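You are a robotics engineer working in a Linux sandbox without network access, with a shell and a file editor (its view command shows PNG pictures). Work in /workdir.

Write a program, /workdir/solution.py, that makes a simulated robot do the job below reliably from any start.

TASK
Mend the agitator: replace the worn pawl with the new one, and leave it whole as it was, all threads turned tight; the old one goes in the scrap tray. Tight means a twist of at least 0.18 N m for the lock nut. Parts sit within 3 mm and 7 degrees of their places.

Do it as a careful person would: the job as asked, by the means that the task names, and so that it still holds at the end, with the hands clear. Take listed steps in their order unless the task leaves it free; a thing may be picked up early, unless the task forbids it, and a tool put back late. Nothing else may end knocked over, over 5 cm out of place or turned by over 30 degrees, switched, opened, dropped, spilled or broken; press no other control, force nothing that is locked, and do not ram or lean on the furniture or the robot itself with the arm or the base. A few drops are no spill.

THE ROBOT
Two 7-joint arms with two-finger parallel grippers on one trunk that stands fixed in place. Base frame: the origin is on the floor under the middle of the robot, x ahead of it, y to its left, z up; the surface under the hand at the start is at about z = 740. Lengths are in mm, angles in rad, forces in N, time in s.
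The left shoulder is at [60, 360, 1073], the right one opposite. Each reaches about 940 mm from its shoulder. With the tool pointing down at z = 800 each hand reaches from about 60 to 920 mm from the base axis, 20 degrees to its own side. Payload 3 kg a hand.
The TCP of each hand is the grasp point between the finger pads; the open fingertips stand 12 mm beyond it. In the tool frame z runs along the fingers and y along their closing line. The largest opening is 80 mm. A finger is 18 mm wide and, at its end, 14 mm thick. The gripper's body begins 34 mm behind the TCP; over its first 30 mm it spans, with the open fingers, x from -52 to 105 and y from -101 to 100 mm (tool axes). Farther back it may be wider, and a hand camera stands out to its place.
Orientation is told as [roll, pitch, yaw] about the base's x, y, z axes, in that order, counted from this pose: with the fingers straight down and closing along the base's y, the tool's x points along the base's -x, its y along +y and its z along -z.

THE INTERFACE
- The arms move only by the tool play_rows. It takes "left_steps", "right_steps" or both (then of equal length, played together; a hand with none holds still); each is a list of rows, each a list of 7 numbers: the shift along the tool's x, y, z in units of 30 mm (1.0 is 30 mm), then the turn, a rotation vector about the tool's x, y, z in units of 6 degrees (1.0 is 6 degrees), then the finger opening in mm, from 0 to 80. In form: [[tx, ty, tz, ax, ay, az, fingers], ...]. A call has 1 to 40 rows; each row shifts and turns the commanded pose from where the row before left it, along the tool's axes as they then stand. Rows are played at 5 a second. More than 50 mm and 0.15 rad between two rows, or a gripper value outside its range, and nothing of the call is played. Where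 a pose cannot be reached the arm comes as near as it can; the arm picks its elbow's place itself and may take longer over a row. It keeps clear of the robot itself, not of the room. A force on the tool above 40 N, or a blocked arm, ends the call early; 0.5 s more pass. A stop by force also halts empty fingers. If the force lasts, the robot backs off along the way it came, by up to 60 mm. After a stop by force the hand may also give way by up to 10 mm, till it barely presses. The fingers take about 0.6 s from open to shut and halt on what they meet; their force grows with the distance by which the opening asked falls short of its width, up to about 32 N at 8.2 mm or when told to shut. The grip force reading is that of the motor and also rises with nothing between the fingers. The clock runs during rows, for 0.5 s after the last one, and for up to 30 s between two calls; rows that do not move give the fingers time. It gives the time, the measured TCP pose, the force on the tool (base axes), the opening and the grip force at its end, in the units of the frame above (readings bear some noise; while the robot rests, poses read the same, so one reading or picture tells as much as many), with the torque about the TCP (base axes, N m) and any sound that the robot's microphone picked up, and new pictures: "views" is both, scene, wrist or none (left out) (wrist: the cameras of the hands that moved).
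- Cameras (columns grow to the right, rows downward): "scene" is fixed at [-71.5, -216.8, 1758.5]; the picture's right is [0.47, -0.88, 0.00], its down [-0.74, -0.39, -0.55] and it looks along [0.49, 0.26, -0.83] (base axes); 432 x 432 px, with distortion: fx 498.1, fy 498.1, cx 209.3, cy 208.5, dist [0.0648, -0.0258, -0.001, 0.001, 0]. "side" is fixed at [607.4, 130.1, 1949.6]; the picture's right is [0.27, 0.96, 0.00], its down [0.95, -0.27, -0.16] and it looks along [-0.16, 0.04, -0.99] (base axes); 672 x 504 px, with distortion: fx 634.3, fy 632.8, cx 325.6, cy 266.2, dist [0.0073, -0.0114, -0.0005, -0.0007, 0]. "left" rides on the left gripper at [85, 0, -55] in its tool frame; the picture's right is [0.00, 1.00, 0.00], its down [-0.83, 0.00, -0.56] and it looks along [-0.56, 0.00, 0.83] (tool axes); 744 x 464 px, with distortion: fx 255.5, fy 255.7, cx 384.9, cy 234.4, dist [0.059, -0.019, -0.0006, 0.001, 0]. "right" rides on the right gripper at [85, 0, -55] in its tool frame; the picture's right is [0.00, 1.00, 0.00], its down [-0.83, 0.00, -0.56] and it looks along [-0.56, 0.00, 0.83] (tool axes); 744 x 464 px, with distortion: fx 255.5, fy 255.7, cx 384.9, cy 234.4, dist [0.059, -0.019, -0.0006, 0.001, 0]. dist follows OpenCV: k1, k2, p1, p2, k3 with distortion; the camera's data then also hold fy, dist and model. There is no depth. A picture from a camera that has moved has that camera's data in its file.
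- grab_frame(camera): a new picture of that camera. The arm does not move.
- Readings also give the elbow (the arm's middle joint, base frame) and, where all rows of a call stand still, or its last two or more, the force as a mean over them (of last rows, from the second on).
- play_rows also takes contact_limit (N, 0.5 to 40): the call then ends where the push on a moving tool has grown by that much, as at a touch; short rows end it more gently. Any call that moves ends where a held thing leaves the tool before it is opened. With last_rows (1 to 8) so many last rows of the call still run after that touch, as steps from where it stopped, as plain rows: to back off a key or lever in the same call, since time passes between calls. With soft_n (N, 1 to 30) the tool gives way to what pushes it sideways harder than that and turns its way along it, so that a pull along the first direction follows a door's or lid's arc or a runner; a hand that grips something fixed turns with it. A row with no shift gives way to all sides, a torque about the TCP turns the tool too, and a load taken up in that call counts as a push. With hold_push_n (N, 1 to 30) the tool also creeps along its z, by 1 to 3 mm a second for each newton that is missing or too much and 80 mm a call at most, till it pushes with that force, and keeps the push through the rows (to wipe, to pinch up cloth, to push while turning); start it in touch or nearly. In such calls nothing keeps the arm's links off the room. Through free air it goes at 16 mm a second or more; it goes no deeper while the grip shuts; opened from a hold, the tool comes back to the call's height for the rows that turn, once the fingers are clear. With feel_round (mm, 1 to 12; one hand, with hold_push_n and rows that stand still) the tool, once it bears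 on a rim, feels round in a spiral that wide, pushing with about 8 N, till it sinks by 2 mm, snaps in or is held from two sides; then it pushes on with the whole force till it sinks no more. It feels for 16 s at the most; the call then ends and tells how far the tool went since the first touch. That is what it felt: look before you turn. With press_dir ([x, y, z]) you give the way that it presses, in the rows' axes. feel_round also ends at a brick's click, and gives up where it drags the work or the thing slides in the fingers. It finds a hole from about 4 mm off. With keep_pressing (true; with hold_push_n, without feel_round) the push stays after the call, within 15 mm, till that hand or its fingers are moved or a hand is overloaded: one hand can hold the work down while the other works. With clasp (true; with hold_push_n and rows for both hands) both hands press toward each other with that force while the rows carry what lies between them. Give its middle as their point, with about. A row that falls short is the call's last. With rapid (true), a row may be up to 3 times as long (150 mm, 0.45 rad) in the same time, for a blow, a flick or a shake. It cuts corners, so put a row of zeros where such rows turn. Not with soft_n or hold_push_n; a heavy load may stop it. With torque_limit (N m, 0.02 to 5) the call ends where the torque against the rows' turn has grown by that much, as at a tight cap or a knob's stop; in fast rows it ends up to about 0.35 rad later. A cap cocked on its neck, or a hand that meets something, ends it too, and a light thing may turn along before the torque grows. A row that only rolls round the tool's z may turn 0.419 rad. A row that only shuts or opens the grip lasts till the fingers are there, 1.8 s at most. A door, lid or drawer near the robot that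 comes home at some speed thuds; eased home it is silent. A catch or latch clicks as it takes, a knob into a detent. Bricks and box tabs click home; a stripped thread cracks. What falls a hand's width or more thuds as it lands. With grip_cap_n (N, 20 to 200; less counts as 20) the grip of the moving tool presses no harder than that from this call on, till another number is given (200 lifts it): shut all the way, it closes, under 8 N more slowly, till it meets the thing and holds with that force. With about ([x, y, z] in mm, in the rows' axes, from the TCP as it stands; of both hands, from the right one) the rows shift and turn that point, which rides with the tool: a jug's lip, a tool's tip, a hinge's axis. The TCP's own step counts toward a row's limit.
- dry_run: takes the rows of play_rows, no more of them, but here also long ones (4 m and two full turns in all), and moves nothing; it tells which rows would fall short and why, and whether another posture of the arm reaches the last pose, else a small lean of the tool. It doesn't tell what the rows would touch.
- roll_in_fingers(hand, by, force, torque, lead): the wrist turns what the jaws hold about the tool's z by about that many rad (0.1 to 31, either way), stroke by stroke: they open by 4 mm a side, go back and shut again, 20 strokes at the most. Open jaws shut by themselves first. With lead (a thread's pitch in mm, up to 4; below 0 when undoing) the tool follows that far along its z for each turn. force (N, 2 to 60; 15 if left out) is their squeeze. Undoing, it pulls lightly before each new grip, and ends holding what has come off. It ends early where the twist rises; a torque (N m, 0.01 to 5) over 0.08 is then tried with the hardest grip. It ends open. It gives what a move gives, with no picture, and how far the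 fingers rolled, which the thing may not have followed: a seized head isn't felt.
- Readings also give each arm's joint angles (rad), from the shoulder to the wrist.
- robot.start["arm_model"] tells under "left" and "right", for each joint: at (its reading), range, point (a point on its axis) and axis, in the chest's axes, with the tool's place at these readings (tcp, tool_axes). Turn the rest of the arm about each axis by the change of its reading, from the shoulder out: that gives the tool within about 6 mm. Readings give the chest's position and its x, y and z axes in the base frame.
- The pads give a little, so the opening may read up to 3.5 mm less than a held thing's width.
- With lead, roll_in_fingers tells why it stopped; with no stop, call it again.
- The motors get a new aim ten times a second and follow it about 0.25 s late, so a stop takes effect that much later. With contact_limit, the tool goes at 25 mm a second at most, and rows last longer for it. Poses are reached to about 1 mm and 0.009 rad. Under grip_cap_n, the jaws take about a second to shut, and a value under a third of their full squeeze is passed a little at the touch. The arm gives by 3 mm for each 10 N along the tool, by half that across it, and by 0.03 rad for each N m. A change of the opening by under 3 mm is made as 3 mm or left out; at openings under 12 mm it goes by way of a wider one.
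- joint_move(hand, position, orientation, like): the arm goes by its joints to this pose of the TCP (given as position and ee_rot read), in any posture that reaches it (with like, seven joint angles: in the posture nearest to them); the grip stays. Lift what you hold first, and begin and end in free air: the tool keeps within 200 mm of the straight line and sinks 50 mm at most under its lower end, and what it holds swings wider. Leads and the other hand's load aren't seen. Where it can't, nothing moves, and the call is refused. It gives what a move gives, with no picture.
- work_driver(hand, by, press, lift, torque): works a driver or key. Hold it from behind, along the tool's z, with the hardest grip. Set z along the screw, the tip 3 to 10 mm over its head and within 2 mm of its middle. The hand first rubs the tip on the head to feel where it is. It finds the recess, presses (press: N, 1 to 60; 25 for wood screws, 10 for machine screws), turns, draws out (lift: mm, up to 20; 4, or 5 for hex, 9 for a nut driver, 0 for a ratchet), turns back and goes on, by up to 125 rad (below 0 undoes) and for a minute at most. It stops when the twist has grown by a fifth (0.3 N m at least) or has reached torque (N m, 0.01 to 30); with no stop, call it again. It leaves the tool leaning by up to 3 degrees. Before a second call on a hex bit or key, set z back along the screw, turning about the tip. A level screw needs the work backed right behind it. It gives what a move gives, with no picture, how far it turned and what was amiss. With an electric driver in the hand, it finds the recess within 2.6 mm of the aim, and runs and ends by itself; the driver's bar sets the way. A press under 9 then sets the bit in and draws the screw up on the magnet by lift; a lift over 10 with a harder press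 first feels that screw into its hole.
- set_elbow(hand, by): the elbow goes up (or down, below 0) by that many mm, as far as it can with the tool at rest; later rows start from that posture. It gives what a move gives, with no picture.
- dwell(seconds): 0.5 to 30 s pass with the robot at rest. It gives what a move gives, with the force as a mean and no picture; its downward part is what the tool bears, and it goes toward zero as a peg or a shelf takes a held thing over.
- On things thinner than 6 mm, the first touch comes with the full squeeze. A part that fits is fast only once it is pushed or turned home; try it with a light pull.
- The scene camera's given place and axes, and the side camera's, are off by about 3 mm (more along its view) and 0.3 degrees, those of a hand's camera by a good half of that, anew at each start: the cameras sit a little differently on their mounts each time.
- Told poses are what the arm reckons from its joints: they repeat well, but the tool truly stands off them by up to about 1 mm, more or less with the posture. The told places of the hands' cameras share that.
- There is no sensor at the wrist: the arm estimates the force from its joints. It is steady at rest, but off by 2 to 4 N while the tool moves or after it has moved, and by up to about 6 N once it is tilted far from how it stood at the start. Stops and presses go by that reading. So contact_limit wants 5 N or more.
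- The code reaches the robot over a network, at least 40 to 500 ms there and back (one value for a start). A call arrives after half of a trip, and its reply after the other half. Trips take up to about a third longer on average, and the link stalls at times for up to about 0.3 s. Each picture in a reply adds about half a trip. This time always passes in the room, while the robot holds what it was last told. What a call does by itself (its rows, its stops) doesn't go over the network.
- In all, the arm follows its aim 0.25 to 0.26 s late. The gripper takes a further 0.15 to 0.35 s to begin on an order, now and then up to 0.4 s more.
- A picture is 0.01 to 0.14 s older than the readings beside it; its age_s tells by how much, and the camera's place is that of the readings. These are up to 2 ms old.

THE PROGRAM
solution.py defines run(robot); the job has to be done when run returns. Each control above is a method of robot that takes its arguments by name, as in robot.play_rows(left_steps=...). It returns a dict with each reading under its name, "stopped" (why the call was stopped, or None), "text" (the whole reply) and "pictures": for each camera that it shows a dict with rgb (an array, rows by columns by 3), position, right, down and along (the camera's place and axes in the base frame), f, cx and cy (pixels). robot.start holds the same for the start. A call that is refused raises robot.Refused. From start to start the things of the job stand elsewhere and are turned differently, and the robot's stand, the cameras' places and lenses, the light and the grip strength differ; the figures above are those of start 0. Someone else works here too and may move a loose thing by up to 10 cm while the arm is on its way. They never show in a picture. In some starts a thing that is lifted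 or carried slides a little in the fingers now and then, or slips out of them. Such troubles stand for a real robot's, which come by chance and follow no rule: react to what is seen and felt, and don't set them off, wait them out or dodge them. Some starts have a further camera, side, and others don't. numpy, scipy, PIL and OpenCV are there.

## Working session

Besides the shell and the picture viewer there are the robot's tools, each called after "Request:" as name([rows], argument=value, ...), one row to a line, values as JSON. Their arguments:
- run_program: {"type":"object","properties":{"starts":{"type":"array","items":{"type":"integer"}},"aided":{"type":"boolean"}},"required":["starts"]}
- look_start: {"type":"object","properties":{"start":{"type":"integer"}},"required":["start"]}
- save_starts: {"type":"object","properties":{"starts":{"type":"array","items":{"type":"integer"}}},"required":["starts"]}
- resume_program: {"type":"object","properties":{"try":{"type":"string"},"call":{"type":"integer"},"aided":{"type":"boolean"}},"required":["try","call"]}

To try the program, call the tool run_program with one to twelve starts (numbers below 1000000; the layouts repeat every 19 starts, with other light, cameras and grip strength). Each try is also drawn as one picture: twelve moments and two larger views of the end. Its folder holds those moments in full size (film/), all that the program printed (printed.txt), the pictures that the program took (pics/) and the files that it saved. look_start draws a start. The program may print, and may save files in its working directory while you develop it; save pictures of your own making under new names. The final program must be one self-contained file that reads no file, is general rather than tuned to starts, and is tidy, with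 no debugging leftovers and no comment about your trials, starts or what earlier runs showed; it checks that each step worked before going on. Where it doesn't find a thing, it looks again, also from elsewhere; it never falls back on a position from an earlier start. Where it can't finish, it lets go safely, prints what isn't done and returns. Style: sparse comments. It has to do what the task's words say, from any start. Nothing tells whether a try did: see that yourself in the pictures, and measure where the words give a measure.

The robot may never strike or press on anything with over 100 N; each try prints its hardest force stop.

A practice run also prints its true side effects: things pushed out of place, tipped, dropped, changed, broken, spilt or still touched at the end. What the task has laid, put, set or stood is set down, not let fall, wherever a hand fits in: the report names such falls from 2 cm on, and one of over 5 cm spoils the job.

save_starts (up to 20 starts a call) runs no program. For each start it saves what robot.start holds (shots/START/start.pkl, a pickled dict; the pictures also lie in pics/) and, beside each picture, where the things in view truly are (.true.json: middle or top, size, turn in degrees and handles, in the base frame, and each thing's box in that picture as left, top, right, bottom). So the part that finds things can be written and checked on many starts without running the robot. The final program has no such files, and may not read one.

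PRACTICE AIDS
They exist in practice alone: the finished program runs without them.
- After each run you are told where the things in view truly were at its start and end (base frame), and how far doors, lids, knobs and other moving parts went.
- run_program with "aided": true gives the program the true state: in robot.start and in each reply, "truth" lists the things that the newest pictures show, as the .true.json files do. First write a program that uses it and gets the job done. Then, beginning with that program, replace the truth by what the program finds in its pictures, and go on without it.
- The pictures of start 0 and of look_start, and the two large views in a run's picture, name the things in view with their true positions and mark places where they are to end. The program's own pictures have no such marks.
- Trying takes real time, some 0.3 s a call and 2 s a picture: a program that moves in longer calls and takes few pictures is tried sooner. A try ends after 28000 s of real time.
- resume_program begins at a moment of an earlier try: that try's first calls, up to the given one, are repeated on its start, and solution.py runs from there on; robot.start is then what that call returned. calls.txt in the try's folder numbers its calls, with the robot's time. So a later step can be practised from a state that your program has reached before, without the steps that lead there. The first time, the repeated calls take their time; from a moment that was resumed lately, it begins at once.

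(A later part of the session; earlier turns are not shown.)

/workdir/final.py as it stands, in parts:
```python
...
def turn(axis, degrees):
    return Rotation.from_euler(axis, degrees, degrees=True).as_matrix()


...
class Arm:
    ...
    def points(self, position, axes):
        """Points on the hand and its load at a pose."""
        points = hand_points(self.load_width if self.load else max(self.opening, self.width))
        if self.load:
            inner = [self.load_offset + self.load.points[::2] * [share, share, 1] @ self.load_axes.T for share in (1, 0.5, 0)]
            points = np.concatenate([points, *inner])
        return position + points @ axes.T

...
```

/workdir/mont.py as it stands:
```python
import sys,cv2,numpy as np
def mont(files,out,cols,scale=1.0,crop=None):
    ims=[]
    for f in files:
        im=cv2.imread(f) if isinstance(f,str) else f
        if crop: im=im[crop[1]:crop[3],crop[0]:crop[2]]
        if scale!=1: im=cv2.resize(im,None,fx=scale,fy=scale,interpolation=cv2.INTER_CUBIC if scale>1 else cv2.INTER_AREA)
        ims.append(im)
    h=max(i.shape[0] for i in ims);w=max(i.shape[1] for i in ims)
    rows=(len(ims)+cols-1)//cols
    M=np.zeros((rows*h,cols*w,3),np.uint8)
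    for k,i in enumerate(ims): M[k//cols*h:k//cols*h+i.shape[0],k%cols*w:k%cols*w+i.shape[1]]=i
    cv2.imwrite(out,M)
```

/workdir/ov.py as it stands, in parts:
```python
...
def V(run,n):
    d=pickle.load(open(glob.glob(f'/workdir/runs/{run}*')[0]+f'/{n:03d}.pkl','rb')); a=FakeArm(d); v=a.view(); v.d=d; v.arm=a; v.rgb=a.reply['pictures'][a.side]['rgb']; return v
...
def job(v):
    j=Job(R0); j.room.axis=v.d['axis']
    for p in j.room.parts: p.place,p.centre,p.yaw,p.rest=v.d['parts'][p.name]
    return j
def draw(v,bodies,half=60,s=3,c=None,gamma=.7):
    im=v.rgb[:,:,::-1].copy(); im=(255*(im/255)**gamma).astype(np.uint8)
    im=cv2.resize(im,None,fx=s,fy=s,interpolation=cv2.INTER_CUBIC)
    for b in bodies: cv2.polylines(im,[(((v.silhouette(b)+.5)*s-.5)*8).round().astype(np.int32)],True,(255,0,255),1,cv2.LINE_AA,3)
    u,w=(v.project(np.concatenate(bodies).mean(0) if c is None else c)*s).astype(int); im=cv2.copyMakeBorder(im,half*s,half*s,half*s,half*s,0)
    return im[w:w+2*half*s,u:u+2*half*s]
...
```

```bash
cd /workdir && cat src/d_kin.py src/e_arm.py src/f_hands.py
```

```text
class Kinematics:
    """The arm's chain, used to choose postures and to judge reach."""

    def __init__(self, start, side):
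        model = start["arm_model"][side]
        chest = np.array(start["chest axes"], float).T
        origin = np.array(start["chest position"], float)
        self.zero = np.array(model["at"], float)
        self.low, self.high = np.array(model["range"], float).T
        self.points = np.array(model["point"], float) @ chest.T + origin
        self.axes = np.array(model["axis"], float) @ chest.T
        self.axes /= np.linalg.norm(self.axes, axis=1)[:, None]
        self.tcp = chest @ model["tcp"] + origin
        self.tool = chest @ np.array(model["tool_axes"], float).T
        self.shoulder = self.points[0]

    def forward(self, q):
        turns = Rotation.from_rotvec(self.axes * (q - self.zero)[:, None]).as_matrix()
        rot, shift = np.eye(3), np.zeros(3)
        points, axes = np.empty((7, 3)), np.empty((7, 3))
        for i in range(7):
            points[i], axes[i] = rot @ self.points[i] + shift, rot @ self.axes[i]
            shift = shift + rot @ (self.points[i] - turns[i] @ self.points[i])
            rot = rot @ turns[i]
        return rot @ self.tcp + shift, rot @ self.tool, points, axes

    def descend(self, q, position, axes):
        for _ in range(60):
            tcp, tool, points, joint_axes = self.forward(q)
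            error = np.r_[(position - tcp) / 400, Rotation.from_matrix(axes @ tool.T).as_rotvec()]
            if norm(error) < 1e-3:
                return q
            jacobian = np.c_[np.cross(joint_axes, tcp - points) / 400, joint_axes].T
            step = jacobian.T @ np.linalg.solve(jacobian @ jacobian.T + 2e-3 * np.eye(6), error)
            q = np.clip(q + step / max(1.0, np.abs(step).max() / 0.4), self.low, self.high)
        return None

    def ease(self, q):
        """How far a posture is from joint limits and from the stretched arm, in rad."""
        return float(min((q - self.low).min(), (self.high - q).min(), q[3] - 0.47))

    def solve(self, position, axes):
        """An elbow-up posture for the pose and its ease; (None, -1) if there is none."""
        best, best_score = None, -np.inf
        reach = position - self.shoulder
        bearing = np.arctan2(reach[1], reach[0])
        swing = np.sign(self.axes[0, 2])
        roll = swing * (bearing - np.radians(yaw_of(axes)))
        roll = (roll - self.low[6] + 0.25) % (2 * np.pi) + self.low[6] - 0.25
        for spread in (0.0, -0.5, 0.5):
            seed = [swing * bearing - spread, 0.3, spread, 1.9, 0.0, 0.9, roll]
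            q = self.descend(np.clip(seed, self.low, self.high), position, axes)
            if q is not None:
                score = min(self.ease(q), 0.4) - 0.1 * abs(q[2]) - 0.05 * abs(q[4])
                if score > best_score:
                    best, best_score = q, score
        return (None, -1.0) if best is None else (best, self.ease(best))

    def forearm(self, q):
        """Points along the underside of the forearm."""
        points = self.forward(q)[2]
        return np.linspace(points[3], points[5], 12) - 55 * UP


class Arm:
    """Moves one hand in the base frame and keeps track of its commanded pose and its load."""

    def __init__(self, robot, side):
        self.robot, self.side = robot, side
        self.chain = Kinematics(robot.start, side)
        self.home = np.array([380.0, 520.0 if side == "left" else -520.0, 1150.0])
        self.opening = 80.0
        self.load = self.load_offset = self.load_axes = self.load_width = None
        self.mount, self.table_colour, self.calibrated = CAMERA.copy(), None, False
        self.read(robot.start)
        self.resync()
        self.first_view = self.view()

    def read(self, reply):
        self.reply = reply
        self.position = np.array(reply[f"{self.side}_position"], float)
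        self.axes = Rotation.from_euler("xyz", reply[f"{self.side}_ee_rot"]).as_matrix() @ TOOL_DOWN
        self.width = reply[f"{self.side}_gripper_width"]
        self.force = np.array(reply[f"{self.side}_force"], float)
        self.joints = np.array(reply[f"{self.side}_joint angles"], float)
        if self.load and self.width < 0.5 * self.load_width:
            part, self.load = self.load, None
            part.place, part.centre = "lost", self.position + self.axes @ self.load_offset
            self.resync()
            raise Dropped(f"the {part.name} slipped out of the fingers")
        return reply

    def resync(self):
        self.aim, self.aim_axes = self.position.copy(), self.axes.copy()

    def heard(self, sound):
        return any(line.startswith("heard") and sound in line for line in self.reply["text"].splitlines())

    def view(self):
        """The picture of the last reply; the open fingers in it tell how the camera is mounted."""
        view = View(self.reply["pictures"][self.side], self.position + self.axes @ self.mount, self.table_colour)
        self.table_colour = view.table_colour
        if not self.calibrated and self.width > 79.5:
            shift, match = fit_outline([view], lambda change: [
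                ("dark", self.position + (PAD * [1, side, 1] - change) @ self.axes.T) for side in (1, -1)],
                (2, 2, 2), reach=12, convex=False)
            if match > 0.7:
                self.mount, self.calibrated = CAMERA + shift, True
                view.origin = self.position + self.axes @ self.mount
        half = self.width / 2
        for side in (1, -1):
            pad = np.r_[box((-10, 10), (half - 1, half + 15), (13,)), box((-10, 10), (half - 1, half + 19), (-6,))]
            link = np.r_[box((-11, 11), (half + 6, half + 19), (-5,)), box((-11, 11), (half + 4, half + 45), (-45,))]
            for points in (pad, link):
                view.hide(self.position + points * [1, side, 1] @ self.axes.T)
        return view

    def look(self):
        self.play([self.still()], views="wrist")
        return self.view()

    def load_points(self):
        return self.load_offset + self.load.points @ self.load_axes.T

    def points(self, position, axes):
        """Points on the hand and its load at a pose."""
        points = hand_points(self.load_width if self.load else max(self.opening, self.width))
        if self.load:
            inner = [self.load_offset + self.load.points[::2] * [share, share, 1] @ self.load_axes.T for share in (1, 0.5, 0)]
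            points = np.concatenate([points, *inner])
        return position + points @ axes.T

    def high_point(self, position, axes):
        """A point high over a position, drawn in toward the shoulder if that is out of reach."""
        for share in np.arange(0, 0.4, 0.04):
            point = at(position + share * (self.chain.shoulder - position), max(HIGH, position[2]))
            if self.chain.solve(point, axes)[1] > 0.12:
                return point
        return at(position, max(HIGH, position[2]))

    def wrist_yaw(self, position, axes):
        """The hand's yaw, counted so that the wrist never has to turn past its end."""
        reach = position - self.chain.shoulder
        middle = np.degrees(np.arctan2(reach[1], reach[0])) - 45
        return middle + wrap(yaw_of(axes) - middle)

    def path(self, start, end, step, spin):
        """Evenly spaced poses along a straight line, without the first."""
        (here, here_axes), (there, there_axes) = start, end
        yaw = self.wrist_yaw(there, there_axes) - self.wrist_yaw(here, here_axes)
        if angle_between(here_axes, there_axes) < 10:
            yaw = wrap(yaw)
        tilt = Rotation.from_matrix(here_axes.T @ turn("z", -yaw) @ there_axes).as_rotvec()
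        count = int(np.ceil(max(1.0, norm(there - here) / step, (abs(yaw) + np.degrees(norm(tilt))) / spin)))
        return [(here + share * (there - here), turn("z", share * yaw) @ here_axes @ Rotation.from_rotvec(share * tilt).as_matrix())
                for share in np.arange(1, count + 1) / count]

    def rows(self, poses):
        rows = []
        for (here, here_axes), (there, there_axes) in zip([(self.aim, self.aim_axes)] + poses, poses):
            twist = Rotation.from_matrix(here_axes.T @ there_axes).as_rotvec(degrees=True)
            rows.append([float(value) for value in (*here_axes.T @ (there - here) / 30, *twist / 6, self.opening)])
        return rows

    def still(self):
        return [0.0] * 6 + [self.opening]

    def play(self, rows, **options):
        return self.read(self.robot.play_rows(**{f"{self.side}_steps": rows}, **options))

    def can_follow(self, corners):
        poses = []
        for start, end in zip([(self.aim, self.aim_axes)] + corners, corners):
            poses += self.path(start, end, 150, 30)
        reply = self.robot.dry_run(**{f"{self.side}_steps": self.rows(poses)})
        return "fall short" not in reply["text"]

    def move(self, position, axes=None, step=35.0, **options):
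        """Go in a straight line; True if the move ran to its end."""
        position = np.array(position, float)
        axes = self.aim_axes if axes is None else axes
        rows = self.rows(self.path((self.aim, self.aim_axes), (position, axes), min(step, 28 if self.load else 45), 8.0))
        for first in range(0, len(rows), 40):
            if self.play(rows[first:first + 40], **options)["stopped"]:
                self.resync()
                return False
        if norm(self.position - position) > 3 or angle_between(self.axes, axes) > 2:
            self.resync()
            return False
        # The aim is not reported, so its estimate is drawn toward the readings.
        drift = Rotation.from_matrix(axes.T @ self.axes).as_rotvec()
        self.aim = position + 0.5 * (self.position - position)
        self.aim_axes = axes @ Rotation.from_rotvec(0.5 * drift).as_matrix()
        return True

    def go(self, position, axes=None, **options):
        """A move through free air, which has to arrive."""
        axes = self.aim_axes if axes is None else axes
        if self.move(position, axes, **options):
            return
        stopped = self.reply["stopped"]
        self.fingers(self.opening)
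        if stopped or not self.move(position, axes, **options):
            raise Failed(f"the {self.side} hand could not get to {np.round(position)}")

    def settle(self, position, axes):
        """Arrive precisely; the arm ignores steps under a millimetre, so it retries from above."""
        self.go(position, axes, step=12)
        for _ in range(3):
            if apart(self.position, position) <= 0.5 and angle_between(self.axes, axes) < 0.6:
                return
            self.go(position + 3 * UP, axes)
            self.go(position, axes)

    def lower(self, target, axes, step=3.0):
        """Go down to a touch a little past the target; gives the height left over it."""
        for _ in range(3):
            before = self.position[2]
            arrived = self.move(target - 4 * UP, axes, step=step, contact_limit=6)
            if arrived or self.position[2] < target[2] + 1.5 or before - self.position[2] < 1.0:
                break
        return float(self.position[2] - target[2])

    def swing(self, position, axes):
        """Go by the joints, into a good posture for the pose."""
        posture, _ = self.chain.solve(position, axes)
        if posture is None:
            raise Failed(f"the {self.side} arm has no posture for {np.round(position)}")
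        angles = Rotation.from_matrix(axes @ TOOL_DOWN).as_euler("xyz")
        self.read(self.robot.joint_move(hand=self.side, position=position.tolist(), orientation=angles.tolist(),
                                        like=posture.tolist()))
        self.resync()

    def fingers(self, opening):
        self.opening = float(opening)
        if opening > 0:
            self.load = None
        self.play([self.still()] * 2)

    def press_down(self, newtons, rows=5, **options):
        self.play([self.still()] * rows, hold_push_n=newtons, press_dir=(self.aim_axes.T @ -UP).tolist(), **options)
        self.resync()

    def roll(self, **options):
        """Turn the nut stroke by stroke; gives why that stopped."""
        self.load = None
        self.read(self.robot.roll_in_fingers(hand=self.side, **options))
        self.resync()
        self.opening = float(np.clip(self.width, 0, 80))
        return self.reply["stopped"] or ""


@dataclass
class Grip:
    """A way to take a part; rise is the height of the TCP over the part's middle."""

    arm: Arm
    part: Part
    yaw: float
    lean: float
    rise: float
    cost: float = 0.0

    @property
    def axes(self):
        return hand_pose(self.yaw, self.lean)

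    @property
    def position(self):
        back = 2.5 * np.sign(self.lean) if abs(self.lean) > 25 else 0.0
        return self.part.centre + self.rise * UP + back * heading(self.yaw)

    @property
    def width(self):
        return self.part.grip_width or float(np.ptp(self.part.body() @ self.axes[:, 1]))

    @property
    def opening(self):
        return min(80.0, self.width + (16 if self.lean < -25 else 24))

    def lookouts(self):
        """Where the hand looks from: high up, with the camera over the part, and just over it."""
        hover = self.position + 135 * UP + (25 + 1.3 * self.lean) * heading(self.yaw)
        over = self.part.top - self.axes @ [68.0, 0.0, 50.0]
        near = at(self.position, max(self.part.top[2] + 32, self.position[2] + 28))
        if abs(self.lean) > 25:
            return [hover, near]
        return [over, near] if self.part.place == "seat" else [hover, over, near]


class Hands:
    """Moving, looking, taking and setting down, with both arms."""

    def __init__(self, robot, parts):
        self.robot = robot
        self.arms = self.left, self.right = Arm(robot, "left"), Arm(robot, "right")
        self.room = Room(parts)

    def rate(self, arm, positions, axes, points, skip=(), agitator=True):
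        """Room round the hand and ease of the arm, each the least over the positions."""
        room = min(self.room.clearance(position + points @ axes.T, skip, agitator) for position in positions)
        ease = np.inf
        for position in positions:
            if room < 2 or ease < 0:
                return room, -1.0
            posture, here = arm.chain.solve(position, axes)
            ease = min(ease, here)
            if posture is not None:
                room = min(room, self.room.clearance(arm.chain.forearm(posture), skip))
        return room, ease

    def best_grip(self, grips, least_room=3.0, least_ease=0.08):
        best, best_score = None, -np.inf
        for grip in sorted(grips, key=lambda grip: grip.cost):
            if 2 - grip.cost <= best_score:
                break
            room, ease = self.rate(grip.arm, [grip.position] + grip.lookouts(), grip.axes, hand_points(grip.opening),
                                   [grip.part], grip.part.place != "seat")
            score = min(room / 25, 1) + min(ease / 0.4, 1) - grip.cost
            if room >= least_room and ease >= least_ease and score > best_score:
                best, best_score = grip, score
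        return best

    def route(self, arm, goal, axes):
        """Corners of the lowest clear way: up, across and down."""
        start = arm.aim, arm.aim_axes
        poses = [start] + arm.path(start, (goal, axes), 15, 8)
        points = np.array([arm.points(at(position, 0), pose) for position, pose in poses])
        heights = [(first, last) for first in np.arange(arm.aim[2], max(HIGH, arm.aim[2]) + 50, 20)
                   for last in np.arange(goal[2], max(HIGH, goal[2]) + 50, 20)]
        for first, last in sorted(heights, key=sum):
            lifted = points + np.linspace(first, last, len(poses))[:, None, None] * UP
            if self.room.clearance(lifted.reshape(-1, 3)) >= 15:
                break
        corners = [(at(arm.aim, first), arm.aim_axes)] if first > arm.aim[2] else []
        corners += [(at(goal, last), axes)] if last > goal[2] else []
        return corners + [(goal, axes)]

    def follow(self, arm, corners):
        for position, axes in corners:
            arm.go(position, axes)

    def rise(self, arm):
        if arm.aim[2] < HIGH - 5:
            self.follow(arm, self.route(arm, arm.high_point(arm.aim, arm.aim_axes), arm.aim_axes))

    def go_home(self, arm):
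        if norm(arm.position - arm.home) > 20:
            self.rise(arm)
            arm.swing(arm.home, hand_pose())

    def travel(self, arm, goal, axes):
        self.go_home(self.right if arm is self.left else self.left)
        corners = self.route(arm, goal, axes)
        new_posture = abs(lean_of(axes) - lean_of(arm.axes)) > 25 and not arm.load
        if new_posture or not arm.can_follow(corners):
            self.rise(arm)
            arm.swing(arm.high_point(goal, axes), axes)
            corners = self.route(arm, goal, axes)
        self.follow(arm, corners)

    def scan(self, view, arm=None):
        """Follow the things on the table in a picture; gives those that it shows."""
        view = copy.copy(view)
        view.hidden = view.hidden.copy()
        view.hide(self.room.axis + rings((112, 14), (58, 150), (20, SHAFT_TOP - TABLE)))
        if arm and arm.load:
            view.hide(arm.position + (arm.load_offset + 1.3 * (arm.load_points() - arm.load_offset)) @ arm.axes.T)
        seen = [part for part in self.room.parts if part.place in ("table", "lost") and part.track(view)]
        self.room.mark(view)
        return seen

    def look(self, arm):
        view = arm.look()
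        view.seen = self.scan(view, arm)
        return view

    def search(self, part):
        """Look for a part from one place after another."""
        last = self.room.axis + [0, -200, 0] if part.centre is None else part.centre
        part.place = "lost"
        stands = [(last, yaw) for yaw in (0, -90, 90)]
        stands += [(self.room.axis + shift, 0) for shift in ([-120, -260, 0], [-120, 260, 0], [140, -300, 0], [-150, 0, 0])]
        for number, (point, yaw) in enumerate(stands):
            position, axes = at(point, TABLE + 270), hand_pose(yaw)
            arm = max(self.arms, key=lambda arm: arm.chain.solve(position, axes)[1])
            if arm.load or arm.chain.solve(position, axes)[1] < 0.1:
                continue
            if self.room.clearance(arm.points(position, axes)) < 20:
                position = at(point, HIGH)
            self.travel(arm, position, axes)
            self.look(arm)
            if number == 2 and part.place == "lost":
                self.scan(View(self.robot.grab_frame(camera="scene")["pictures"]["scene"]))
            if part.place != "lost":
                return
        raise Failed(f"the {part.name} could not be found")

    def close_on(self, grip):
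        """Go down from the last lookout and take the part; False if the fingers don't find it."""
        arm, part = grip.arm, grip.part
        arm.settle(grip.position + 8 * UP, grip.axes)
        if not arm.move(grip.position, grip.axes, step=3, contact_limit=6):
            arm.move(grip.position, grip.axes, step=3, contact_limit=6)
        if arm.position[2] < grip.position[2] + 3:
            arm.fingers(0)
            if abs(arm.width + 0.8 - grip.width) < 3:
                self.hold(arm, part)
                return True
            arm.fingers(grip.opening)
        arm.go(grip.lookouts()[-1], grip.axes)
        return False

    def hold(self, arm, part):
        arm.load, arm.load_width, part.place = part, arm.width, "hand"
        arm.load_offset = arm.axes.T @ (part.centre - arm.position) * [1, 0, 1]
        arm.load_axes = arm.aim_axes.T @ part.axes

    def standing_pose(self, arm, spot, axes, level=TABLE):
        """Where the TCP is when the load stands on a spot."""
        return at(spot - axes @ arm.load_offset, level - (arm.load_points() @ axes.T)[:, 2].min())

    def can_stand(self, arm, spot, axes, level=TABLE, skip=(), least_room=15.0, least_ease=0.25):
        position = self.standing_pose(arm, spot, axes, level)
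        points = np.r_[hand_points(min(80, arm.load_width + 24)), arm.load_points()]
        room, ease = self.rate(arm, [position, position + 135 * UP], axes, points, skip)
        return room >= least_room and ease >= least_ease

    def put_on_table(self, arm, poses, near, suits=lambda spot, axes: True):
        """Stand the load on a free spot, with the hand in one of the poses."""
        for _ in range(3):
            plans = ((spot, axes) for least_ease in (0.3, 0.1) for spot in self.room.free_spots(arm.load, near)[:150]
                     for axes in poses if self.can_stand(arm, spot, axes, least_ease=least_ease) and suits(spot, axes))
            spot, axes = next(plans, (None, None))
            if spot is None:
                break
            self.travel(arm, self.standing_pose(arm, spot, axes) + 45 * UP, axes)
            self.look(arm)
            if self.can_stand(arm, spot, axes, least_room=8, least_ease=0):
                return self.set_down(arm, spot, axes)
        raise Failed(f"there is no free place for the {arm.load.name}")

    def set_down(self, arm, spot, axes, level=TABLE):
        part, target = arm.load, self.standing_pose(arm, spot, axes, level)
        arm.lower(target, axes, step=4)
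        part.centre = at(arm.position + arm.axes @ arm.load_offset, level + part.half_height)
        part.yaw = float(np.degrees(np.arctan2(*(arm.axes @ arm.load_axes @ part.rest.T)[1::-1, 0])))
        part.place, part.doubt = "table", 2.0
        arm.fingers(min(80, arm.load_width + (24 if level == TABLE else 10)))
        arm.go(at(arm.aim, max(part.top[2] + 32, arm.aim[2] + 28)), step=15)
```

```bash
cd /workdir && cat src/g_job.py dev.py ov.py build.sh
```

```text
class Job(Hands):
    """The repair, step by step."""

    def __init__(self, robot):
        pawl = box((-6, 5.6), (-11, 11), (-8.5, 8.5))
        self.cap = Part("cap", "blue", rings((28.6, 30.3), (27.8, -30.3)), seat=211.3, grip_width=58)
        self.nut = Part("lock nut", "black", rings((15, 8), (15, -4), (10, -8)), seat=197, grip_width=30)
        self.auger = Part("auger", "white", rings((25, 46), (28, 40), (53, -8), (55, -32), (42, -46)), seat=143, grip_width=56)
        self.retainer = Part("retainer", "black", rings((11, 10), (28, -5), (28, -10)), seat=137, grip_width=22)
        self.worn = Part("worn pawl", "brown", pawl, seat=118.5)
        self.new = Part("new pawl", "orange", pawl, seat=118.5, place="lost")
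        self.tray = Part("scrap tray", "red", np.r_[box((-60, 60), (-39, 39), (-14, 14)),
                                                    box((-54, 54), (-45, 45), (-14, 14))], place="lost")
        self.stack = [self.cap, self.nut, self.auger, self.retainer]
        self.holds = {self.cap: (0, 13.5), self.nut: (0, 6), self.auger: (0, 40), self.retainer: (43, 11.5)}
        self.seats, self.seat_poses = {}, {}
        self.pawl_arm = None
        super().__init__(robot, self.stack + [self.worn, self.new, self.tray])

    def steps(self):
        yield "find the agitator, the new pawl and the tray", self.survey
        for part in self.stack:
            yield f"take off the {part.name}", lambda part=part: self.take_off(part)
        yield "find the worn pawl", self.find_worn
        yield "put the worn pawl in the scrap tray", self.scrap_worn
        yield "fit the new pawl", self.fit_new
        for part in reversed(self.stack):
            yield f"refit the {part.name}", lambda part=part: self.put_back(part)

    # Looking

    def first_views(self):
        yield from (arm.first_view for arm in self.arms)
        yield from (View(picture) for name, picture in self.robot.start["pictures"].items() if name in ("scene", "side"))
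        for x, y in ((600, 250), (450, 100), (650, 50), (450, 400)):
            self.left.swing(np.array([x, y, HIGH + 80]), hand_pose())
            yield self.left.look()

    def survey(self):
        arm, cap = self.left, self.cap
        level = cap.seat - cap.half_height
        self.go_home(self.right)
        for view in self.first_views():
            for _ in range(3):
                found = cap.sightings(view, level)
                if not found or cap.centre is not None and apart(found[0][1], cap.centre) < 10:
                    break
                cap.centre = found[0][1]
                arm.swing(at(cap.centre, HIGH), hand_pose())
                view = arm.look()
            if found:
                break
            cap.centre = None
        else:
            raise Failed("the agitator could not be found")
        cap.centre = found[0][1]
        bearing = np.degrees(np.arctan2(*(cap.centre - arm.chain.shoulder)[1::-1]))
        views = []
        for yaw in (95, 5, -85, -175):
            arm.go(at(cap.centre, cap.top[2] + 50), hand_pose(bearing + yaw))
            views.append(arm.look())
        if not self.measure(cap, views):
            raise Failed("the cap could not be measured")
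        for each in [self.left.first_view, self.right.first_view, view] + views:
            self.scan(each)
        for part in (self.new, self.tray):
            if part.place == "lost":
                self.search(part)

    def marks(self, part, shift=(0.0, 0.0, 0.0), twist=0.0):
        """The outlines by which a part is measured: pairs of paint and points."""
        centre = part.centre + shift
        if part.place != "seat":
            if part is self.auger:
                return [("dark", centre + rings((4.8, 46)))]
            return [(part.paint, part.body(shift, twist))]
        if part in (self.cap, self.nut):
            return [("blue" if part is self.cap else "dark", part.body(shift))]
        if part is self.new:
            return [("orange", part.body(shift, twist).clip([-np.inf, -np.inf, TABLE + 115], np.inf))]
        base = centre - (part.seat - TABLE) * UP
        if part is self.auger:
            return [("light", base + rings((108.7, 12), count=64))]
        carrier = rings((37.6, 115), (37.6, 100), count=48)
        if part is self.retainer:
            return [("dark", base + carrier)]
        base = base - PAWL_CIRCLE * heading(part.yaw + twist)
        pawl = box((PAWL_CIRCLE - 6, PAWL_CIRCLE + 5.6), (-11, 11), (115, 127))
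        return [("dark", base + carrier)] + [("orange", base + pawl @ turn("z", part.yaw + twist + yaw).T)
                                             for yaw in (90, 180, 270)]

    def measure(self, part, views, lift=1.0):
        """Fit a part's place to close views; lift is the doubt about its height."""
        before = part.centre
        part.centre = at(before, part.seat if part.place == "seat" else TABLE + part.half_height)
        part.centre = part.centre + best_shift(views[:1], self.marks(part), 12)
        change, match = fit_outline(views, lambda change: self.marks(part, change[:3], change[3]),
                                    (3, 3, lift, 0.01 if part.round_body else 8))
        if match < 0.45:
            part.centre = before
            return False
        part.centre, part.yaw, part.doubt = part.centre + change[:3], part.yaw + change[3], 1.0
        if part.place == "seat" and part is self.auger and apart(part.centre, before) < 3:
            part.centre = before
        elif part.place == "seat" and part in self.stack:
            self.room.axis = at(part.centre, TABLE)
            for other in self.stack:
                if other.place == "seat" and other is not part:
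                    other.centre = at(part.centre, other.seat + part.centre[2] - part.seat)
        return True

    def find_teeth(self, view):
        """Turn the new pawl's yaw toward its teeth, which ripple one long edge of its top."""
        pawl, along = self.new, np.linspace(-9.5, 9.5, 39)
        wave = np.hanning(43)[2:-2] * np.exp(2j * np.pi * along / 4.4)
        ripples = []
        for side in (1, -1):
            pixels = view.project(pawl.centre + box(side * np.array([4.4, 5.0, 5.6]), along, (8.5,)) @ pawl.axes.T)
            lines = np.array([view.sample(paint, pixels) for paint in ("orange", "light")]).reshape(6, -1)
            ripples.append(np.abs((lines - lines.mean(axis=1, keepdims=True)) @ wave).sum())
        pawl.facing_known = max(ripples) > 2 * min(ripples)
        if ripples[1] > ripples[0]:
            pawl.yaw = wrap(pawl.yaw + 180)

    def inspect(self, grip):
        """Come down over a part, looking; False if it is not where the grip expects it."""
        arm, part = grip.arm, grip.part
        planned, views = part.centre, []
        arm.opening = grip.opening
        for number in range(len(grip.lookouts())):
            if number:
                arm.go(grip.lookouts()[number], grip.axes)
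            else:
                self.travel(arm, grip.lookouts()[0], grip.axes)
            views.append(self.look(arm))
            if apart(part.centre, planned) > 20:
                return False
        if not self.measure(part, views[-2:]):
            if part.place == "table":
                self.search(part)
            return False
        if part is self.new and not part.facing_known and abs(grip.lean) < 25:
            self.find_teeth(views[-2])
        error = 0.0 if part.round_body else wrap(part.yaw - grip.yaw, 90)
        grip.yaw += error
        return abs(error) < 20 and abs(arm.opening - grip.opening) < 4

    def take(self, part, grips):
        for _ in range(5):
            if part.place == "lost":
                self.search(part)
            grip = self.best_grip(grips())
            if grip is None:
                raise Failed(f"no hand can get at the {part.name}")
            if self.inspect(grip) and self.close_on(grip):
                return grip
        raise Failed(f"the {part.name} could not be gripped")

    # Taking apart

    def round_grips(self, part, liked):
        lean, rise = self.holds[part]
        return [Grip(self.left, part, liked + yaw, lean, rise, abs(yaw) / 400) for yaw in range(-180, 180, 30)]

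    def take_off(self, part):
        grip = self.take(part, lambda: self.round_grips(part, 90 if part is self.retainer else 0))
        arm = grip.arm
        self.seats[part], self.seat_poses[part] = part.centre, grip.axes
        if part is self.nut:
            self.unscrew(arm)
        start = arm.aim
        arm.go(start + 20 * UP, step=2)
        arm.go(at(start, max(start[2] + 30, SHAFT_TOP + 15 - (arm.load_points() @ arm.axes.T)[:, 2].min())), step=8)
        poses = [hand_pose(grip.yaw + yaw, grip.lean) for yaw in (0, -45, 45, -90, 90)]
        self.put_on_table(arm, poses, self.room.axis + [-40, 260, 0])
        part.parked_yaw = yaw_of(arm.axes)

    def unscrew(self, arm):
        offset = arm.load_offset
        for stroke in range(7):
            if "come off" in arm.roll(by=-20, force=30, lead=-1.25, **({} if stroke else {"torque": 1.0})):
                break
        else:
            raise Failed("the lock nut does not come off")
        arm.fingers(0)
        if abs(arm.width + 0.8 - self.nut.grip_width) > 3:
            raise Failed("the lock nut is not in the fingers")
        self.nut.centre = arm.position + offset[2] * arm.axes[:, 2]
        arm.aim_axes = arm.axes
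        self.hold(arm, self.nut)

    # The pawls

    def find_worn(self):
        arm, axis = self.left, self.room.axis
        for yaw in (0, -45, 45):
            self.travel(arm, at(axis + 60 * heading(yaw), TABLE + 250), hand_pose(yaw))
            view = self.look(arm)
            pixels = view.project(axis + rings((PAWL_CIRCLE, 127), count=360))
            orange, brown = (ndimage.uniform_filter1d(view.sample(paint, pixels), 45, mode="wrap") for paint in ("orange", "brown"))
            sound = np.array([np.roll(orange, -quarter) for quarter in (90, 180, 270)])
            pocket = int(np.argmax(sound.sum(axis=0) - orange))
            if sound[:, pocket].min() > 0.2 and orange[pocket] < 0.5 * np.median(sound[:, pocket]) and brown[pocket] > 0.25:
                self.worn.yaw = float(pocket)
                self.worn.centre = at(axis + PAWL_CIRCLE * heading(pocket), self.worn.seat)
                return
        raise Failed("no worn pawl is to be seen in the carrier")

    def pocket_grip(self, arm, pawl, cost=0.0):
        """The grip that fits beside the shaft: by the pawl's ends, leaning over its teeth."""
        return Grip(arm, pawl, wrap(pawl.yaw + 180), -35, 13.5, cost)

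    def upright_grips(self, pawl, arms):
        return [Grip(arm, pawl, wrap(pawl.yaw + yaw), lean, 6.5 + 0.15 * abs(lean),
                     abs(lean) / 50 + abs(wrap(pawl.yaw + yaw)) / 600 + 0.2 * (arm is not self.pawl_arm))
                for arm in arms for yaw in range(0, 360, 90) for lean in (0, -20, 20)]

    def tray_pose(self, arm):
        yaws = sorted(range(-180, 180, 20), key=lambda yaw: abs(wrap(yaw - self.tray.yaw - 90, 180)) + 0.4 * abs(yaw))
        poses = (hand_pose(yaw, lean) for least_ease in (0.3, 0.1) for lean in (0, -20) for yaw in yaws
                 if self.can_stand(arm, self.tray.centre, hand_pose(yaw, lean), TRAY_FLOOR, [self.tray], 10, least_ease))
        return next(poses, None)

    def scrap_worn(self):
        def grips():
            reach = [arm.chain.solve(self.tray.top + 100 * UP, hand_pose(0, -20))[1] > 0.1 for arm in self.arms]
            return [self.pocket_grip(arm, self.worn, 0 if near else 0.7) for arm, near in zip(self.arms, reach)]

        grip = self.take(self.worn, grips)
        arm = self.pawl_arm = grip.arm
        self.seats[self.new], self.seat_poses[self.new] = self.worn.centre, grip.axes
        arm.go(arm.aim + 18 * UP, step=2)
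        for _ in range(5):
            axes = self.tray_pose(arm)
            if axes is None:
                arm = self.hand_over(arm)
                continue
            planned = self.tray.centre
            for height in (130, 45):
                self.travel(arm, self.standing_pose(arm, planned, axes, TRAY_FLOOR) + height * UP, axes)
                view = self.look(arm)
                floor = view.project(at(planned, TRAY_FLOOR) + rings((26, 0)))
                if apart(self.tray.centre, planned) > 12 or np.median(view.sample("red", floor[view.shows(floor)])) < 0.4:
                    break
            else:
                self.set_down(arm, self.tray.centre, axes, TRAY_FLOOR)
                self.worn.place = "tray"
                return
        raise Failed("the scrap tray could not be reached")

    def hand_over(self, arm):
        """Stand the worn pawl where the other arm can take it, and take it."""
        other = self.right if arm is self.left else self.left
        poses = [turn("z", yaw) @ arm.axes for yaw in (0, -30, 30)]
        self.put_on_table(arm, poses, self.room.axis + [-60, -230, 0],
                          lambda spot, axes: self.best_grip(self.upright_grips(self.imagine(arm, spot, axes), [other])))
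        return self.take(self.worn, lambda: self.upright_grips(self.worn, [other])).arm

    def imagine(self, arm, spot, axes):
        """A copy of the load as it would stand on a spot."""
        part = copy.copy(arm.load)
        part.centre, part.place = at(spot, TABLE + part.half_height), "table"
        part.yaw = float(np.degrees(np.arctan2(*(axes @ arm.load_axes)[1::-1, 0])))
        return part

    def fetch_new(self):
        """Get the new pawl into the pocket grip, turning it on the table first if need be."""
        pawl = self.new

        def direct(part):
            return part.facing_known and self.best_grip([self.pocket_grip(self.pawl_arm, part)], 10, 0.2)

        for _ in range(8):
            if pawl.place == "lost":
                self.search(pawl)
            grip = direct(pawl) or self.best_grip(self.upright_grips(pawl, self.arms))
            if grip is None:
                break
            if not self.inspect(grip) or not pawl.facing_known:
                continue
            if grip.lean < -25:
                if self.close_on(grip):
                    return
            elif not direct(pawl) and self.close_on(grip):
                arm, wanted = grip.arm, yaw_of(self.seat_poses[pawl]) + 180
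                poses = [turn("z", wanted + slack - pawl.yaw) @ grip.axes for slack in (0, -30, 30)]
                side = 1 if self.pawl_arm is self.left else -1
                self.put_on_table(arm, poses, self.room.axis + [20, 230 * side, 0],
                                  lambda spot, axes: direct(self.imagine(arm, spot, axes)))
        raise Failed("the new pawl could not be gripped")

    def fit_new(self):
        arm, pawl = self.pawl_arm, self.new
        self.fetch_new()
        axes = self.seat_poses[pawl]
        self.insert(arm, pawl, axes, 14)
        arm.fingers(38)
        pawl.place, pawl.centre, pawl.yaw = "seat", self.seats[pawl], wrap(yaw_of(axes) + 180)
        views = []
        for position in self.pocket_grip(arm, pawl).lookouts()[::-1]:
            arm.go(position, axes, step=15)
            views.append(self.look(arm))
        if not self.measure(pawl, views[::-1], 3) or norm(pawl.centre - self.seats[pawl]) > 2.5:
            raise Failed("the new pawl does not sit in its pocket")

    # Building up

    def insert(self, arm, part, axes, clear, short=0.0):
        """Lower the load from a height over its seat, feeling for the way in where it sticks."""
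        target = self.seats[part] - axes @ arm.load_offset
        self.travel(arm, target + (clear + 10) * UP, axes)
        self.look(arm)
        for _ in range(3):
            arm.settle(target + clear * UP, axes)
            for _ in range(3):
                if arm.lower(target + short * UP, axes) < 1.5:
                    return
                before = arm.position[2]
                arm.press_down(10, feel_round=4)
                if arm.position[2] < target[2] + short + 1.5:
                    return
                if arm.position[2] > before - 1.5:
                    break
                target = at(arm.position, target[2])
            arm.go(at(arm.aim, target[2] + clear), step=5)
            target = self.seats[part] - axes @ arm.load_offset
        raise Failed(f"the {part.name} does not go into its place")

    def put_back(self, part):
        grip = self.take(part, lambda: self.round_grips(part, part.parked_yaw))
        arm, axes = grip.arm, self.seat_poses[part]
        clear = SHAFT_TOP + 10 - (part.seat - part.half_height)
        if part is self.cap:
            self.press_cap(arm, axes)
        elif part is self.nut:
            self.insert(arm, part, axes, clear, short=8)
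            self.screw_on(arm)
        else:
            self.insert(arm, part, axes, clear)
        arm.fingers(grip.opening)
        part.place, part.centre = "seat", self.seats[part]
        grip.yaw = yaw_of(arm.axes)
        views = []
        for position in grip.lookouts()[::-1]:
            arm.go(position, grip.axes, step=15)
            views.append(self.look(arm))
        if part in (self.cap, self.nut):
            if not self.measure(part, views[::-1], 3) or norm(part.centre - self.seats[part]) > 2.0:
                raise Failed(f"the {part.name} does not sit in its place")

    def screw_on(self, arm):
        for _ in range(7):
            if "twist" in arm.roll(by=25, force=20, lead=1.25, torque=0.3):
                return
        raise Failed("the lock nut does not get tight")

    def press_cap(self, arm, axes):
        target = self.seats[self.cap] - axes @ arm.load_offset
        self.travel(arm, target + 55 * UP, axes)
        self.look(arm)
        arm.settle(target + 42 * UP, axes)
        arm.lower(target, axes)
        for newtons in (22, 30):
            arm.press_down(newtons, rows=10)
            if arm.heard("snap"):
                return
        raise Failed("the cap does not snap home")

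    def withdraw(self):
        """Stand whatever is held on the table and take both hands away."""
        for arm in self.arms:
            if arm.load:
                arm.go(at(arm.aim, HIGH), step=8)
                self.put_on_table(arm, [arm.axes], arm.position)
            elif arm.width < 79:
                arm.fingers(min(80, arm.width + 12))
        for arm in self.arms:
            self.go_home(arm)


def run(robot):
    job = Job(robot)
    steps = list(job.steps())
    try:
        while steps:
            steps[0][1]()
            steps.pop(0)
    except (Failed, robot.Refused) as reason:
        print(f"Stopped: {reason}.")
        print("Not done: " + "; ".join(name for name, _ in steps) + ".")
    else:
        print("The agitator is mended.")
    try:
        job.withdraw()
    except (Failed, robot.Refused) as reason:
        print(f"The hands are not clear: {reason}.")


# ---- development logging ----
import pickle, traceback, time, os
np.set_printoptions(suppress=True, precision=1, linewidth=220)
LOG = open('log.txt', 'w')
def log(*a): print(*a, file=LOG, flush=True)
TRUTH, COUNT, JOB, NOW = {}, [0], [None], [0]
NAMES = {'cap': 'softener cap', 'lock nut': 'lock nut', 'auger': 'agitator auger', 'retainer': 'pawl retainer', 'worn pawl': 'worn pawl', 'new pawl': 'new pawl', 'scrap tray': 'scrap tray'}
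def extra(r): return ' | '.join(l for l in r['text'].split('\n') if l and not l.startswith(('left_', 'right_', 'chest', 't:', 'left joints', 'right joints', 'head pan', 'taken')))
def note(r):
    for t in r.get('truth') or []:
        if 'centre' not in t or t['name'] == 'ratchet pawl': continue
        k = (t['centre'], t['yaw'], t['tilt'])
        if TRUTH.get(t['name']) != k: log('      truth', t['name'], *k)
        TRUTH[t['name']] = k
class Spy:
    def __init__(s, robot): s.r = robot; s.start = robot.start; s.Refused = robot.Refused; s.n = 0
    def __getattr__(s, name):
        def call(**kw):
            s.n += 1
            r = getattr(s.r, name)(**kw)
            side = kw.get('hand') or ('left' if 'left_steps' in kw else 'right')
            opts = {k: v for k, v in kw.items() if k not in ('left_steps', 'right_steps', 'hand', 'like', 'position', 'orientation', 'press_dir')}
            if name == 'dry_run':
                if 'fall short' in r['text']: log(f'  #{s.n} DRY', r['text'][:160])
            elif f'{side}_position' in r:
                NOW[0] = r['t']; R = Rotation.from_euler('xyz', r[f'{side}_ee_rot']).as_matrix() @ TOOL_DOWN
                log(f'  #{s.n} {r["t"]:.0f}s {side[0]} {name[:4]} {np.array(r[side+"_position"])} y{yaw_of(R):.0f} l{lean_of(R):.0f} w{r[side+"_gripper_width"]} F{np.array(r[side+"_force"])} q{np.array(r[side+"_joint angles"])}', opts or '', extra(r)[:230])
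            if r.get('pictures'): note(r)
            return r
        return call
_look = Arm.look
def look(s):
    v = _look(s); COUNT[0] += 1; pic = dict(s.reply['pictures'][s.side]); pic['png'] = cv2.imencode('.png', pic.pop('rgb'))[1]
    v.number = COUNT[0]
    load = s.load and dict(name=s.load.name, offset=s.load_offset, axes=s.load_axes)
    parts = {p.name: (p.place, p.centre, p.yaw, p.rest) for p in JOB[0].room.parts}
    pickle.dump(dict(pic=pic, side=s.side, p=s.position, R=s.axes, w=s.width, mount=s.mount, table=s.table_colour, truth=dict(TRUTH), load=load, parts=parts, axis=JOB[0].room.axis), open(f'{COUNT[0]:03d}.pkl', 'wb'))
    m = ''
    if s.load and NAMES[s.load.name] in TRUTH:
        t = TRUTH[NAMES[s.load.name]]; m = f'inhand err {s.axes.T @ (np.array(t[0]) - s.position) - s.load_offset} tilt {t[2]}'
    log(f'    pic {COUNT[0]}', m)
    return v
Arm.look = look
_fit = fit_outline
LAST = [None]
def fit_outline(*a, **k):
    LAST[0] = _fit(*a, **k); return LAST[0]
def wrapm(cls, name, show):
    f = getattr(cls, name)
    def g(s, *a, **k):
        t = time.process_time()
        try: r = f(s, *a, **k)
        except Exception as e:
            log('!!', name, type(e).__name__, e); raise
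        m = show(s, a, r)
        if m is not None: log(f'* {name}', m, f'({time.process_time()-t:.1f}cpu)')
        return r
    setattr(cls, name, g)
def versus(p):
    t = TRUTH.get(NAMES[p.name])
    return f'{p.name} {p.place} {p.centre} yaw {p.yaw:.0f}' + (f' ERR {p.centre - t[0]} {wrap(p.yaw - t[1]):.0f}' if t and p.centre is not None else '')
wrapm(Job, 'measure', lambda s, a, r: f'{r} pics {[getattr(v,"number",0) for v in a[1]]} match {LAST[0][1]:.2f} ' + versus(a[0]))
wrapm(Job, 'find_teeth', lambda s, a, r: f'{s.new.facing_known} ' + versus(s.new))
wrapm(Job, 'inspect', lambda s, a, r: f'{r} {a[0].arm.side} yaw {a[0].yaw:.0f} lean {a[0].lean} ' + versus(a[0].part))
wrapm(Job, 'close_on', lambda s, a, r: f'{r} {a[0].arm.load_offset}')
for n in ('survey', 'find_worn', 'scrap_worn', 'fit_new', 'take_off', 'put_back', 'withdraw', 'search', 'hand_over', 'put_on_table', 'insert'):
    wrapm(Job, n, lambda s, a, r: f'DONE {[x.name for x in a if isinstance(x, Part)]} t={NOW[0]}')
_track = Part.track
def track(s, view):
    old = s.centre; r = _track(s, view)
    if s.centre is not old and (old is None or apart(old, s.centre) > 6): log('* track', versus(s))
    return r
Part.track = track
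_init = Job.__init__
def init(s, robot):
    JOB[0] = s; note(robot.start); _init(s, robot); log('mounts', s.left.mount, s.right.mount, s.left.calibrated, s.right.calibrated)
Job.__init__ = init
_run = run
def run(robot):
    try: _run(Spy(robot))
    except Exception:
        log(traceback.format_exc()); print('CRASH', traceback.format_exc()[-400:])
import pickle,os,glob,sys
exec(open('/workdir/final.py').read())
from mont import mont
np.set_printoptions(precision=2,suppress=True,linewidth=200)
class FakeArm(Arm):
    def __init__(s,d):
        s.side=d['side']; s.position=d['p']; s.axes=d['R']; s.width=d['w']; s.mount=d['mount']; s.table_colour=d['table']; s.calibrated=True; s.load=None
        pic=dict(d['pic']); pic['rgb']=cv2.imdecode(pic['png'],1); s.reply={'pictures':{s.side:pic}}
def V(run,n):
    d=pickle.load(open(glob.glob(f'/workdir/runs/{run}*')[0]+f'/{n:03d}.pkl','rb')); a=FakeArm(d); v=a.view(); v.d=d; v.arm=a; v.rgb=a.reply['pictures'][a.side]['rgb']; return v
class R0: start=pickle.load(open('/workdir/shots/0/start.pkl','rb'))
def job(v):
    j=Job(R0); j.room.axis=v.d['axis']
    for p in j.room.parts: p.place,p.centre,p.yaw,p.rest=v.d['parts'][p.name]
    return j
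def draw(v,bodies,half=60,s=3,c=None,gamma=.7):
    im=v.rgb[:,:,::-1].copy(); im=(255*(im/255)**gamma).astype(np.uint8)
    im=cv2.resize(im,None,fx=s,fy=s,interpolation=cv2.INTER_CUBIC)
    for b in bodies: cv2.polylines(im,[(((v.silhouette(b)+.5)*s-.5)*8).round().astype(np.int32)],True,(255,0,255),1,cv2.LINE_AA,3)
    u,w=(v.project(np.concatenate(bodies).mean(0) if c is None else c)*s).astype(int); im=cv2.copyMakeBorder(im,half*s,half*s,half*s,half*s,0)
    return im[w:w+2*half*s,u:u+2*half*s]
def sheet(run,ns,out='v/a.png',cols=3,scale=.6):
    ims=[]
    for n in ns:
        im=V(run,n).rgb[:,:,::-1].copy(); cv2.putText(im,str(n),(6,26),0,.9,(0,255,255),2); ims.append(im)
    mont(ims,out,cols,scale)
#!/bin/sh
cd /workdir; cat src/*.py > final.py; cat final.py dev.py $1 > solution.py; python -m py_compile solution.py && wc -l final.py
```

```bash
cd /workdir && grep -v "^  #\|truth\|    pic" runs/017*/log.txt | cut -c1-200; cat > t.py <<'E'
from ov import *
ims=[]
for n in (19,20,24,25,27,28,30,31):
    v=V('017',n); j=job(v)
    nm='worn pawl' if n<22 else 'new pawl'
    t=v.d['truth'][nm]; p=j.worn if n<22 else j.new
    b=np.array(t[0])+p.points@turn('z',t[1]).T
    ims.append(draw(v,[b],half=45,s=4))
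    print(n,t)
mont(ims,'v/a.png',4,1)
E
python t.py
```

```text
mounts [ 84.1   0.9 -54.2] [ 85.1  -2.2 -55.4] True True
* measure True pics [2, 3, 4, 5] match 0.91 cap seat [609.9 210.6 950.2] yaw 0 ERR [-0.1  0.6 -1.8] 90 (0.0cpu)
* track new pawl table [ 427.2 -102.3  748.5] yaw 300 ERR [ 0.2 -3.3  0.5] 178
* track scrap tray table [677.6 -44.7 754. ] yaw 120 ERR [ 0.6 -1.7  0. ] 1
* survey DONE [] t=20.0 (0.4cpu)
* measure True pics [6, 7] match 1.00 cap seat [609.7 210.1 950.8] yaw 0 ERR [-0.3  0.1 -1.2] 90 (0.0cpu)
* inspect True left yaw 0 lean 0 cap seat [609.7 210.1 950.8] yaw 0 ERR [-0.3  0.1 -1.2] 90 (0.1cpu)
* close_on True [ 0.1 -0.  13.6] (0.0cpu)
* put_on_table DONE [] t=49.9 (0.1cpu)
* take_off DONE ['cap'] t=49.9 (0.2cpu)
* measure True pics [9, 10] match 0.69 lock nut seat [609.6 210.1 936.2] yaw 0 ERR [-0.4  0.1 -0.8] 90 (0.0cpu)
* inspect True left yaw 0 lean 0 lock nut seat [609.6 210.1 936.2] yaw 0 ERR [-0.4  0.1 -0.8] 90 (0.1cpu)
* close_on True [ 0.  -0.   5.8] (0.0cpu)
* put_on_table DONE [] t=264.5 (0.1cpu)
* take_off DONE ['lock nut'] t=264.5 (0.4cpu)
* measure True pics [12, 13] match 0.58 auger seat [609.6 210.1 882.2] yaw 0 ERR [-0.4  0.1 -0.8] 90 (0.0cpu)
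* inspect True left yaw 0 lean 0 auger seat [609.6 210.1 882.2] yaw 0 ERR [-0.4  0.1 -0.8] 90 (0.2cpu)
* close_on True [ 0.3  0.  40.4] (0.0cpu)
* put_on_table DONE [] t=299.6 (0.1cpu)
* take_off DONE ['auger'] t=299.6 (0.3cpu)
* measure True pics [15, 16] match 0.89 retainer seat [610.1 210.2 877.1] yaw 0 ERR [0.1 0.2 0.1] 90 (0.0cpu)
* inspect True left yaw 90 lean 43 retainer seat [610.1 210.2 877.1] yaw 0 ERR [0.1 0.2 0.1] 90 (0.2cpu)
* close_on True [-5.9  0.  10.3] (0.0cpu)
* put_on_table DONE [] t=329.3 (0.2cpu)
* take_off DONE ['retainer'] t=329.3 (0.4cpu)
* find_worn DONE [] t=336.2 (0.1cpu)
* measure True pics [19, 20] match 0.68 worn pawl seat [583.3 209.  858.1] yaw 181 ERR [-0.7 -1.   0.1] 1 (0.0cpu)
* inspect True right yaw 1 lean -35 worn pawl seat [583.3 209.  858.1] yaw 181 ERR [-0.7 -1.   0.1] 1 (0.2cpu)
* close_on True [ 6.1 -0.  12.8] (0.0cpu)
* scrap_worn DONE [] t=368.3 (0.4cpu)
* measure True pics [24, 25] match 0.83 new pawl table [ 427.1 -100.3  748.2] yaw 301 ERR [ 0.1 -1.3  0.2] 179 (0.0cpu)
* find_teeth True new pawl table [ 427.1 -100.3  748.2] yaw 121 ERR [ 0.1 -1.3  0.2] -1 (0.0cpu)
* inspect True right yaw 31 lean 0 new pawl table [ 427.1 -100.3  748.2] yaw 121 ERR [ 0.1 -1.3  0.2] -1 (0.2cpu)
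* close_on True [-0.5  0.   6.6] (0.0cpu)
* put_on_table DONE [] t=389.6 (0.5cpu)
* measure True pics [27, 28] match 0.69 new pawl table [511.9 -30.2 747.8] yaw -178 ERR [ 1.9 -0.2 -0.2] 1 (0.0cpu)
* inspect True right yaw 2 lean -35 new pawl table [511.9 -30.2 747.8] yaw -178 ERR [ 1.9 -0.2 -0.2] 1 (0.2cpu)
* close_on True [ 6.   0.  12.2] (0.0cpu)
* insert DONE ['new pawl'] t=417.7 (0.1cpu)
* measure True pics [31, 30] match 0.70 new pawl seat [582.8 209.5 855.1] yaw -179 ERR [-1.2 -0.5 -2.9] 1 (0.0cpu)
!! fit_new Failed the new pawl does not sit in its pocket
* withdraw DONE [] t=431.8 (0.0cpu)
19 ([584.0, 210.0, 858.0], -180.0, 0)
20 ([584.0, 210.0, 858.0], -180.0, 0)
24 ([427.0, -99.0, 748.0], 122.0, 0)
25 ([427.0, -99.0, 748.0], 122.0, 0)
27 ([510.0, -30.0, 748.0], -179.0, 0)
28 ([510.0, -30.0, 748.0], -179.0, 0)
30 ([584.0, 210.0, 858.0], 180.0, 0)
31 ([584.0, 210.0, 858.0], 180.0, 0)
```

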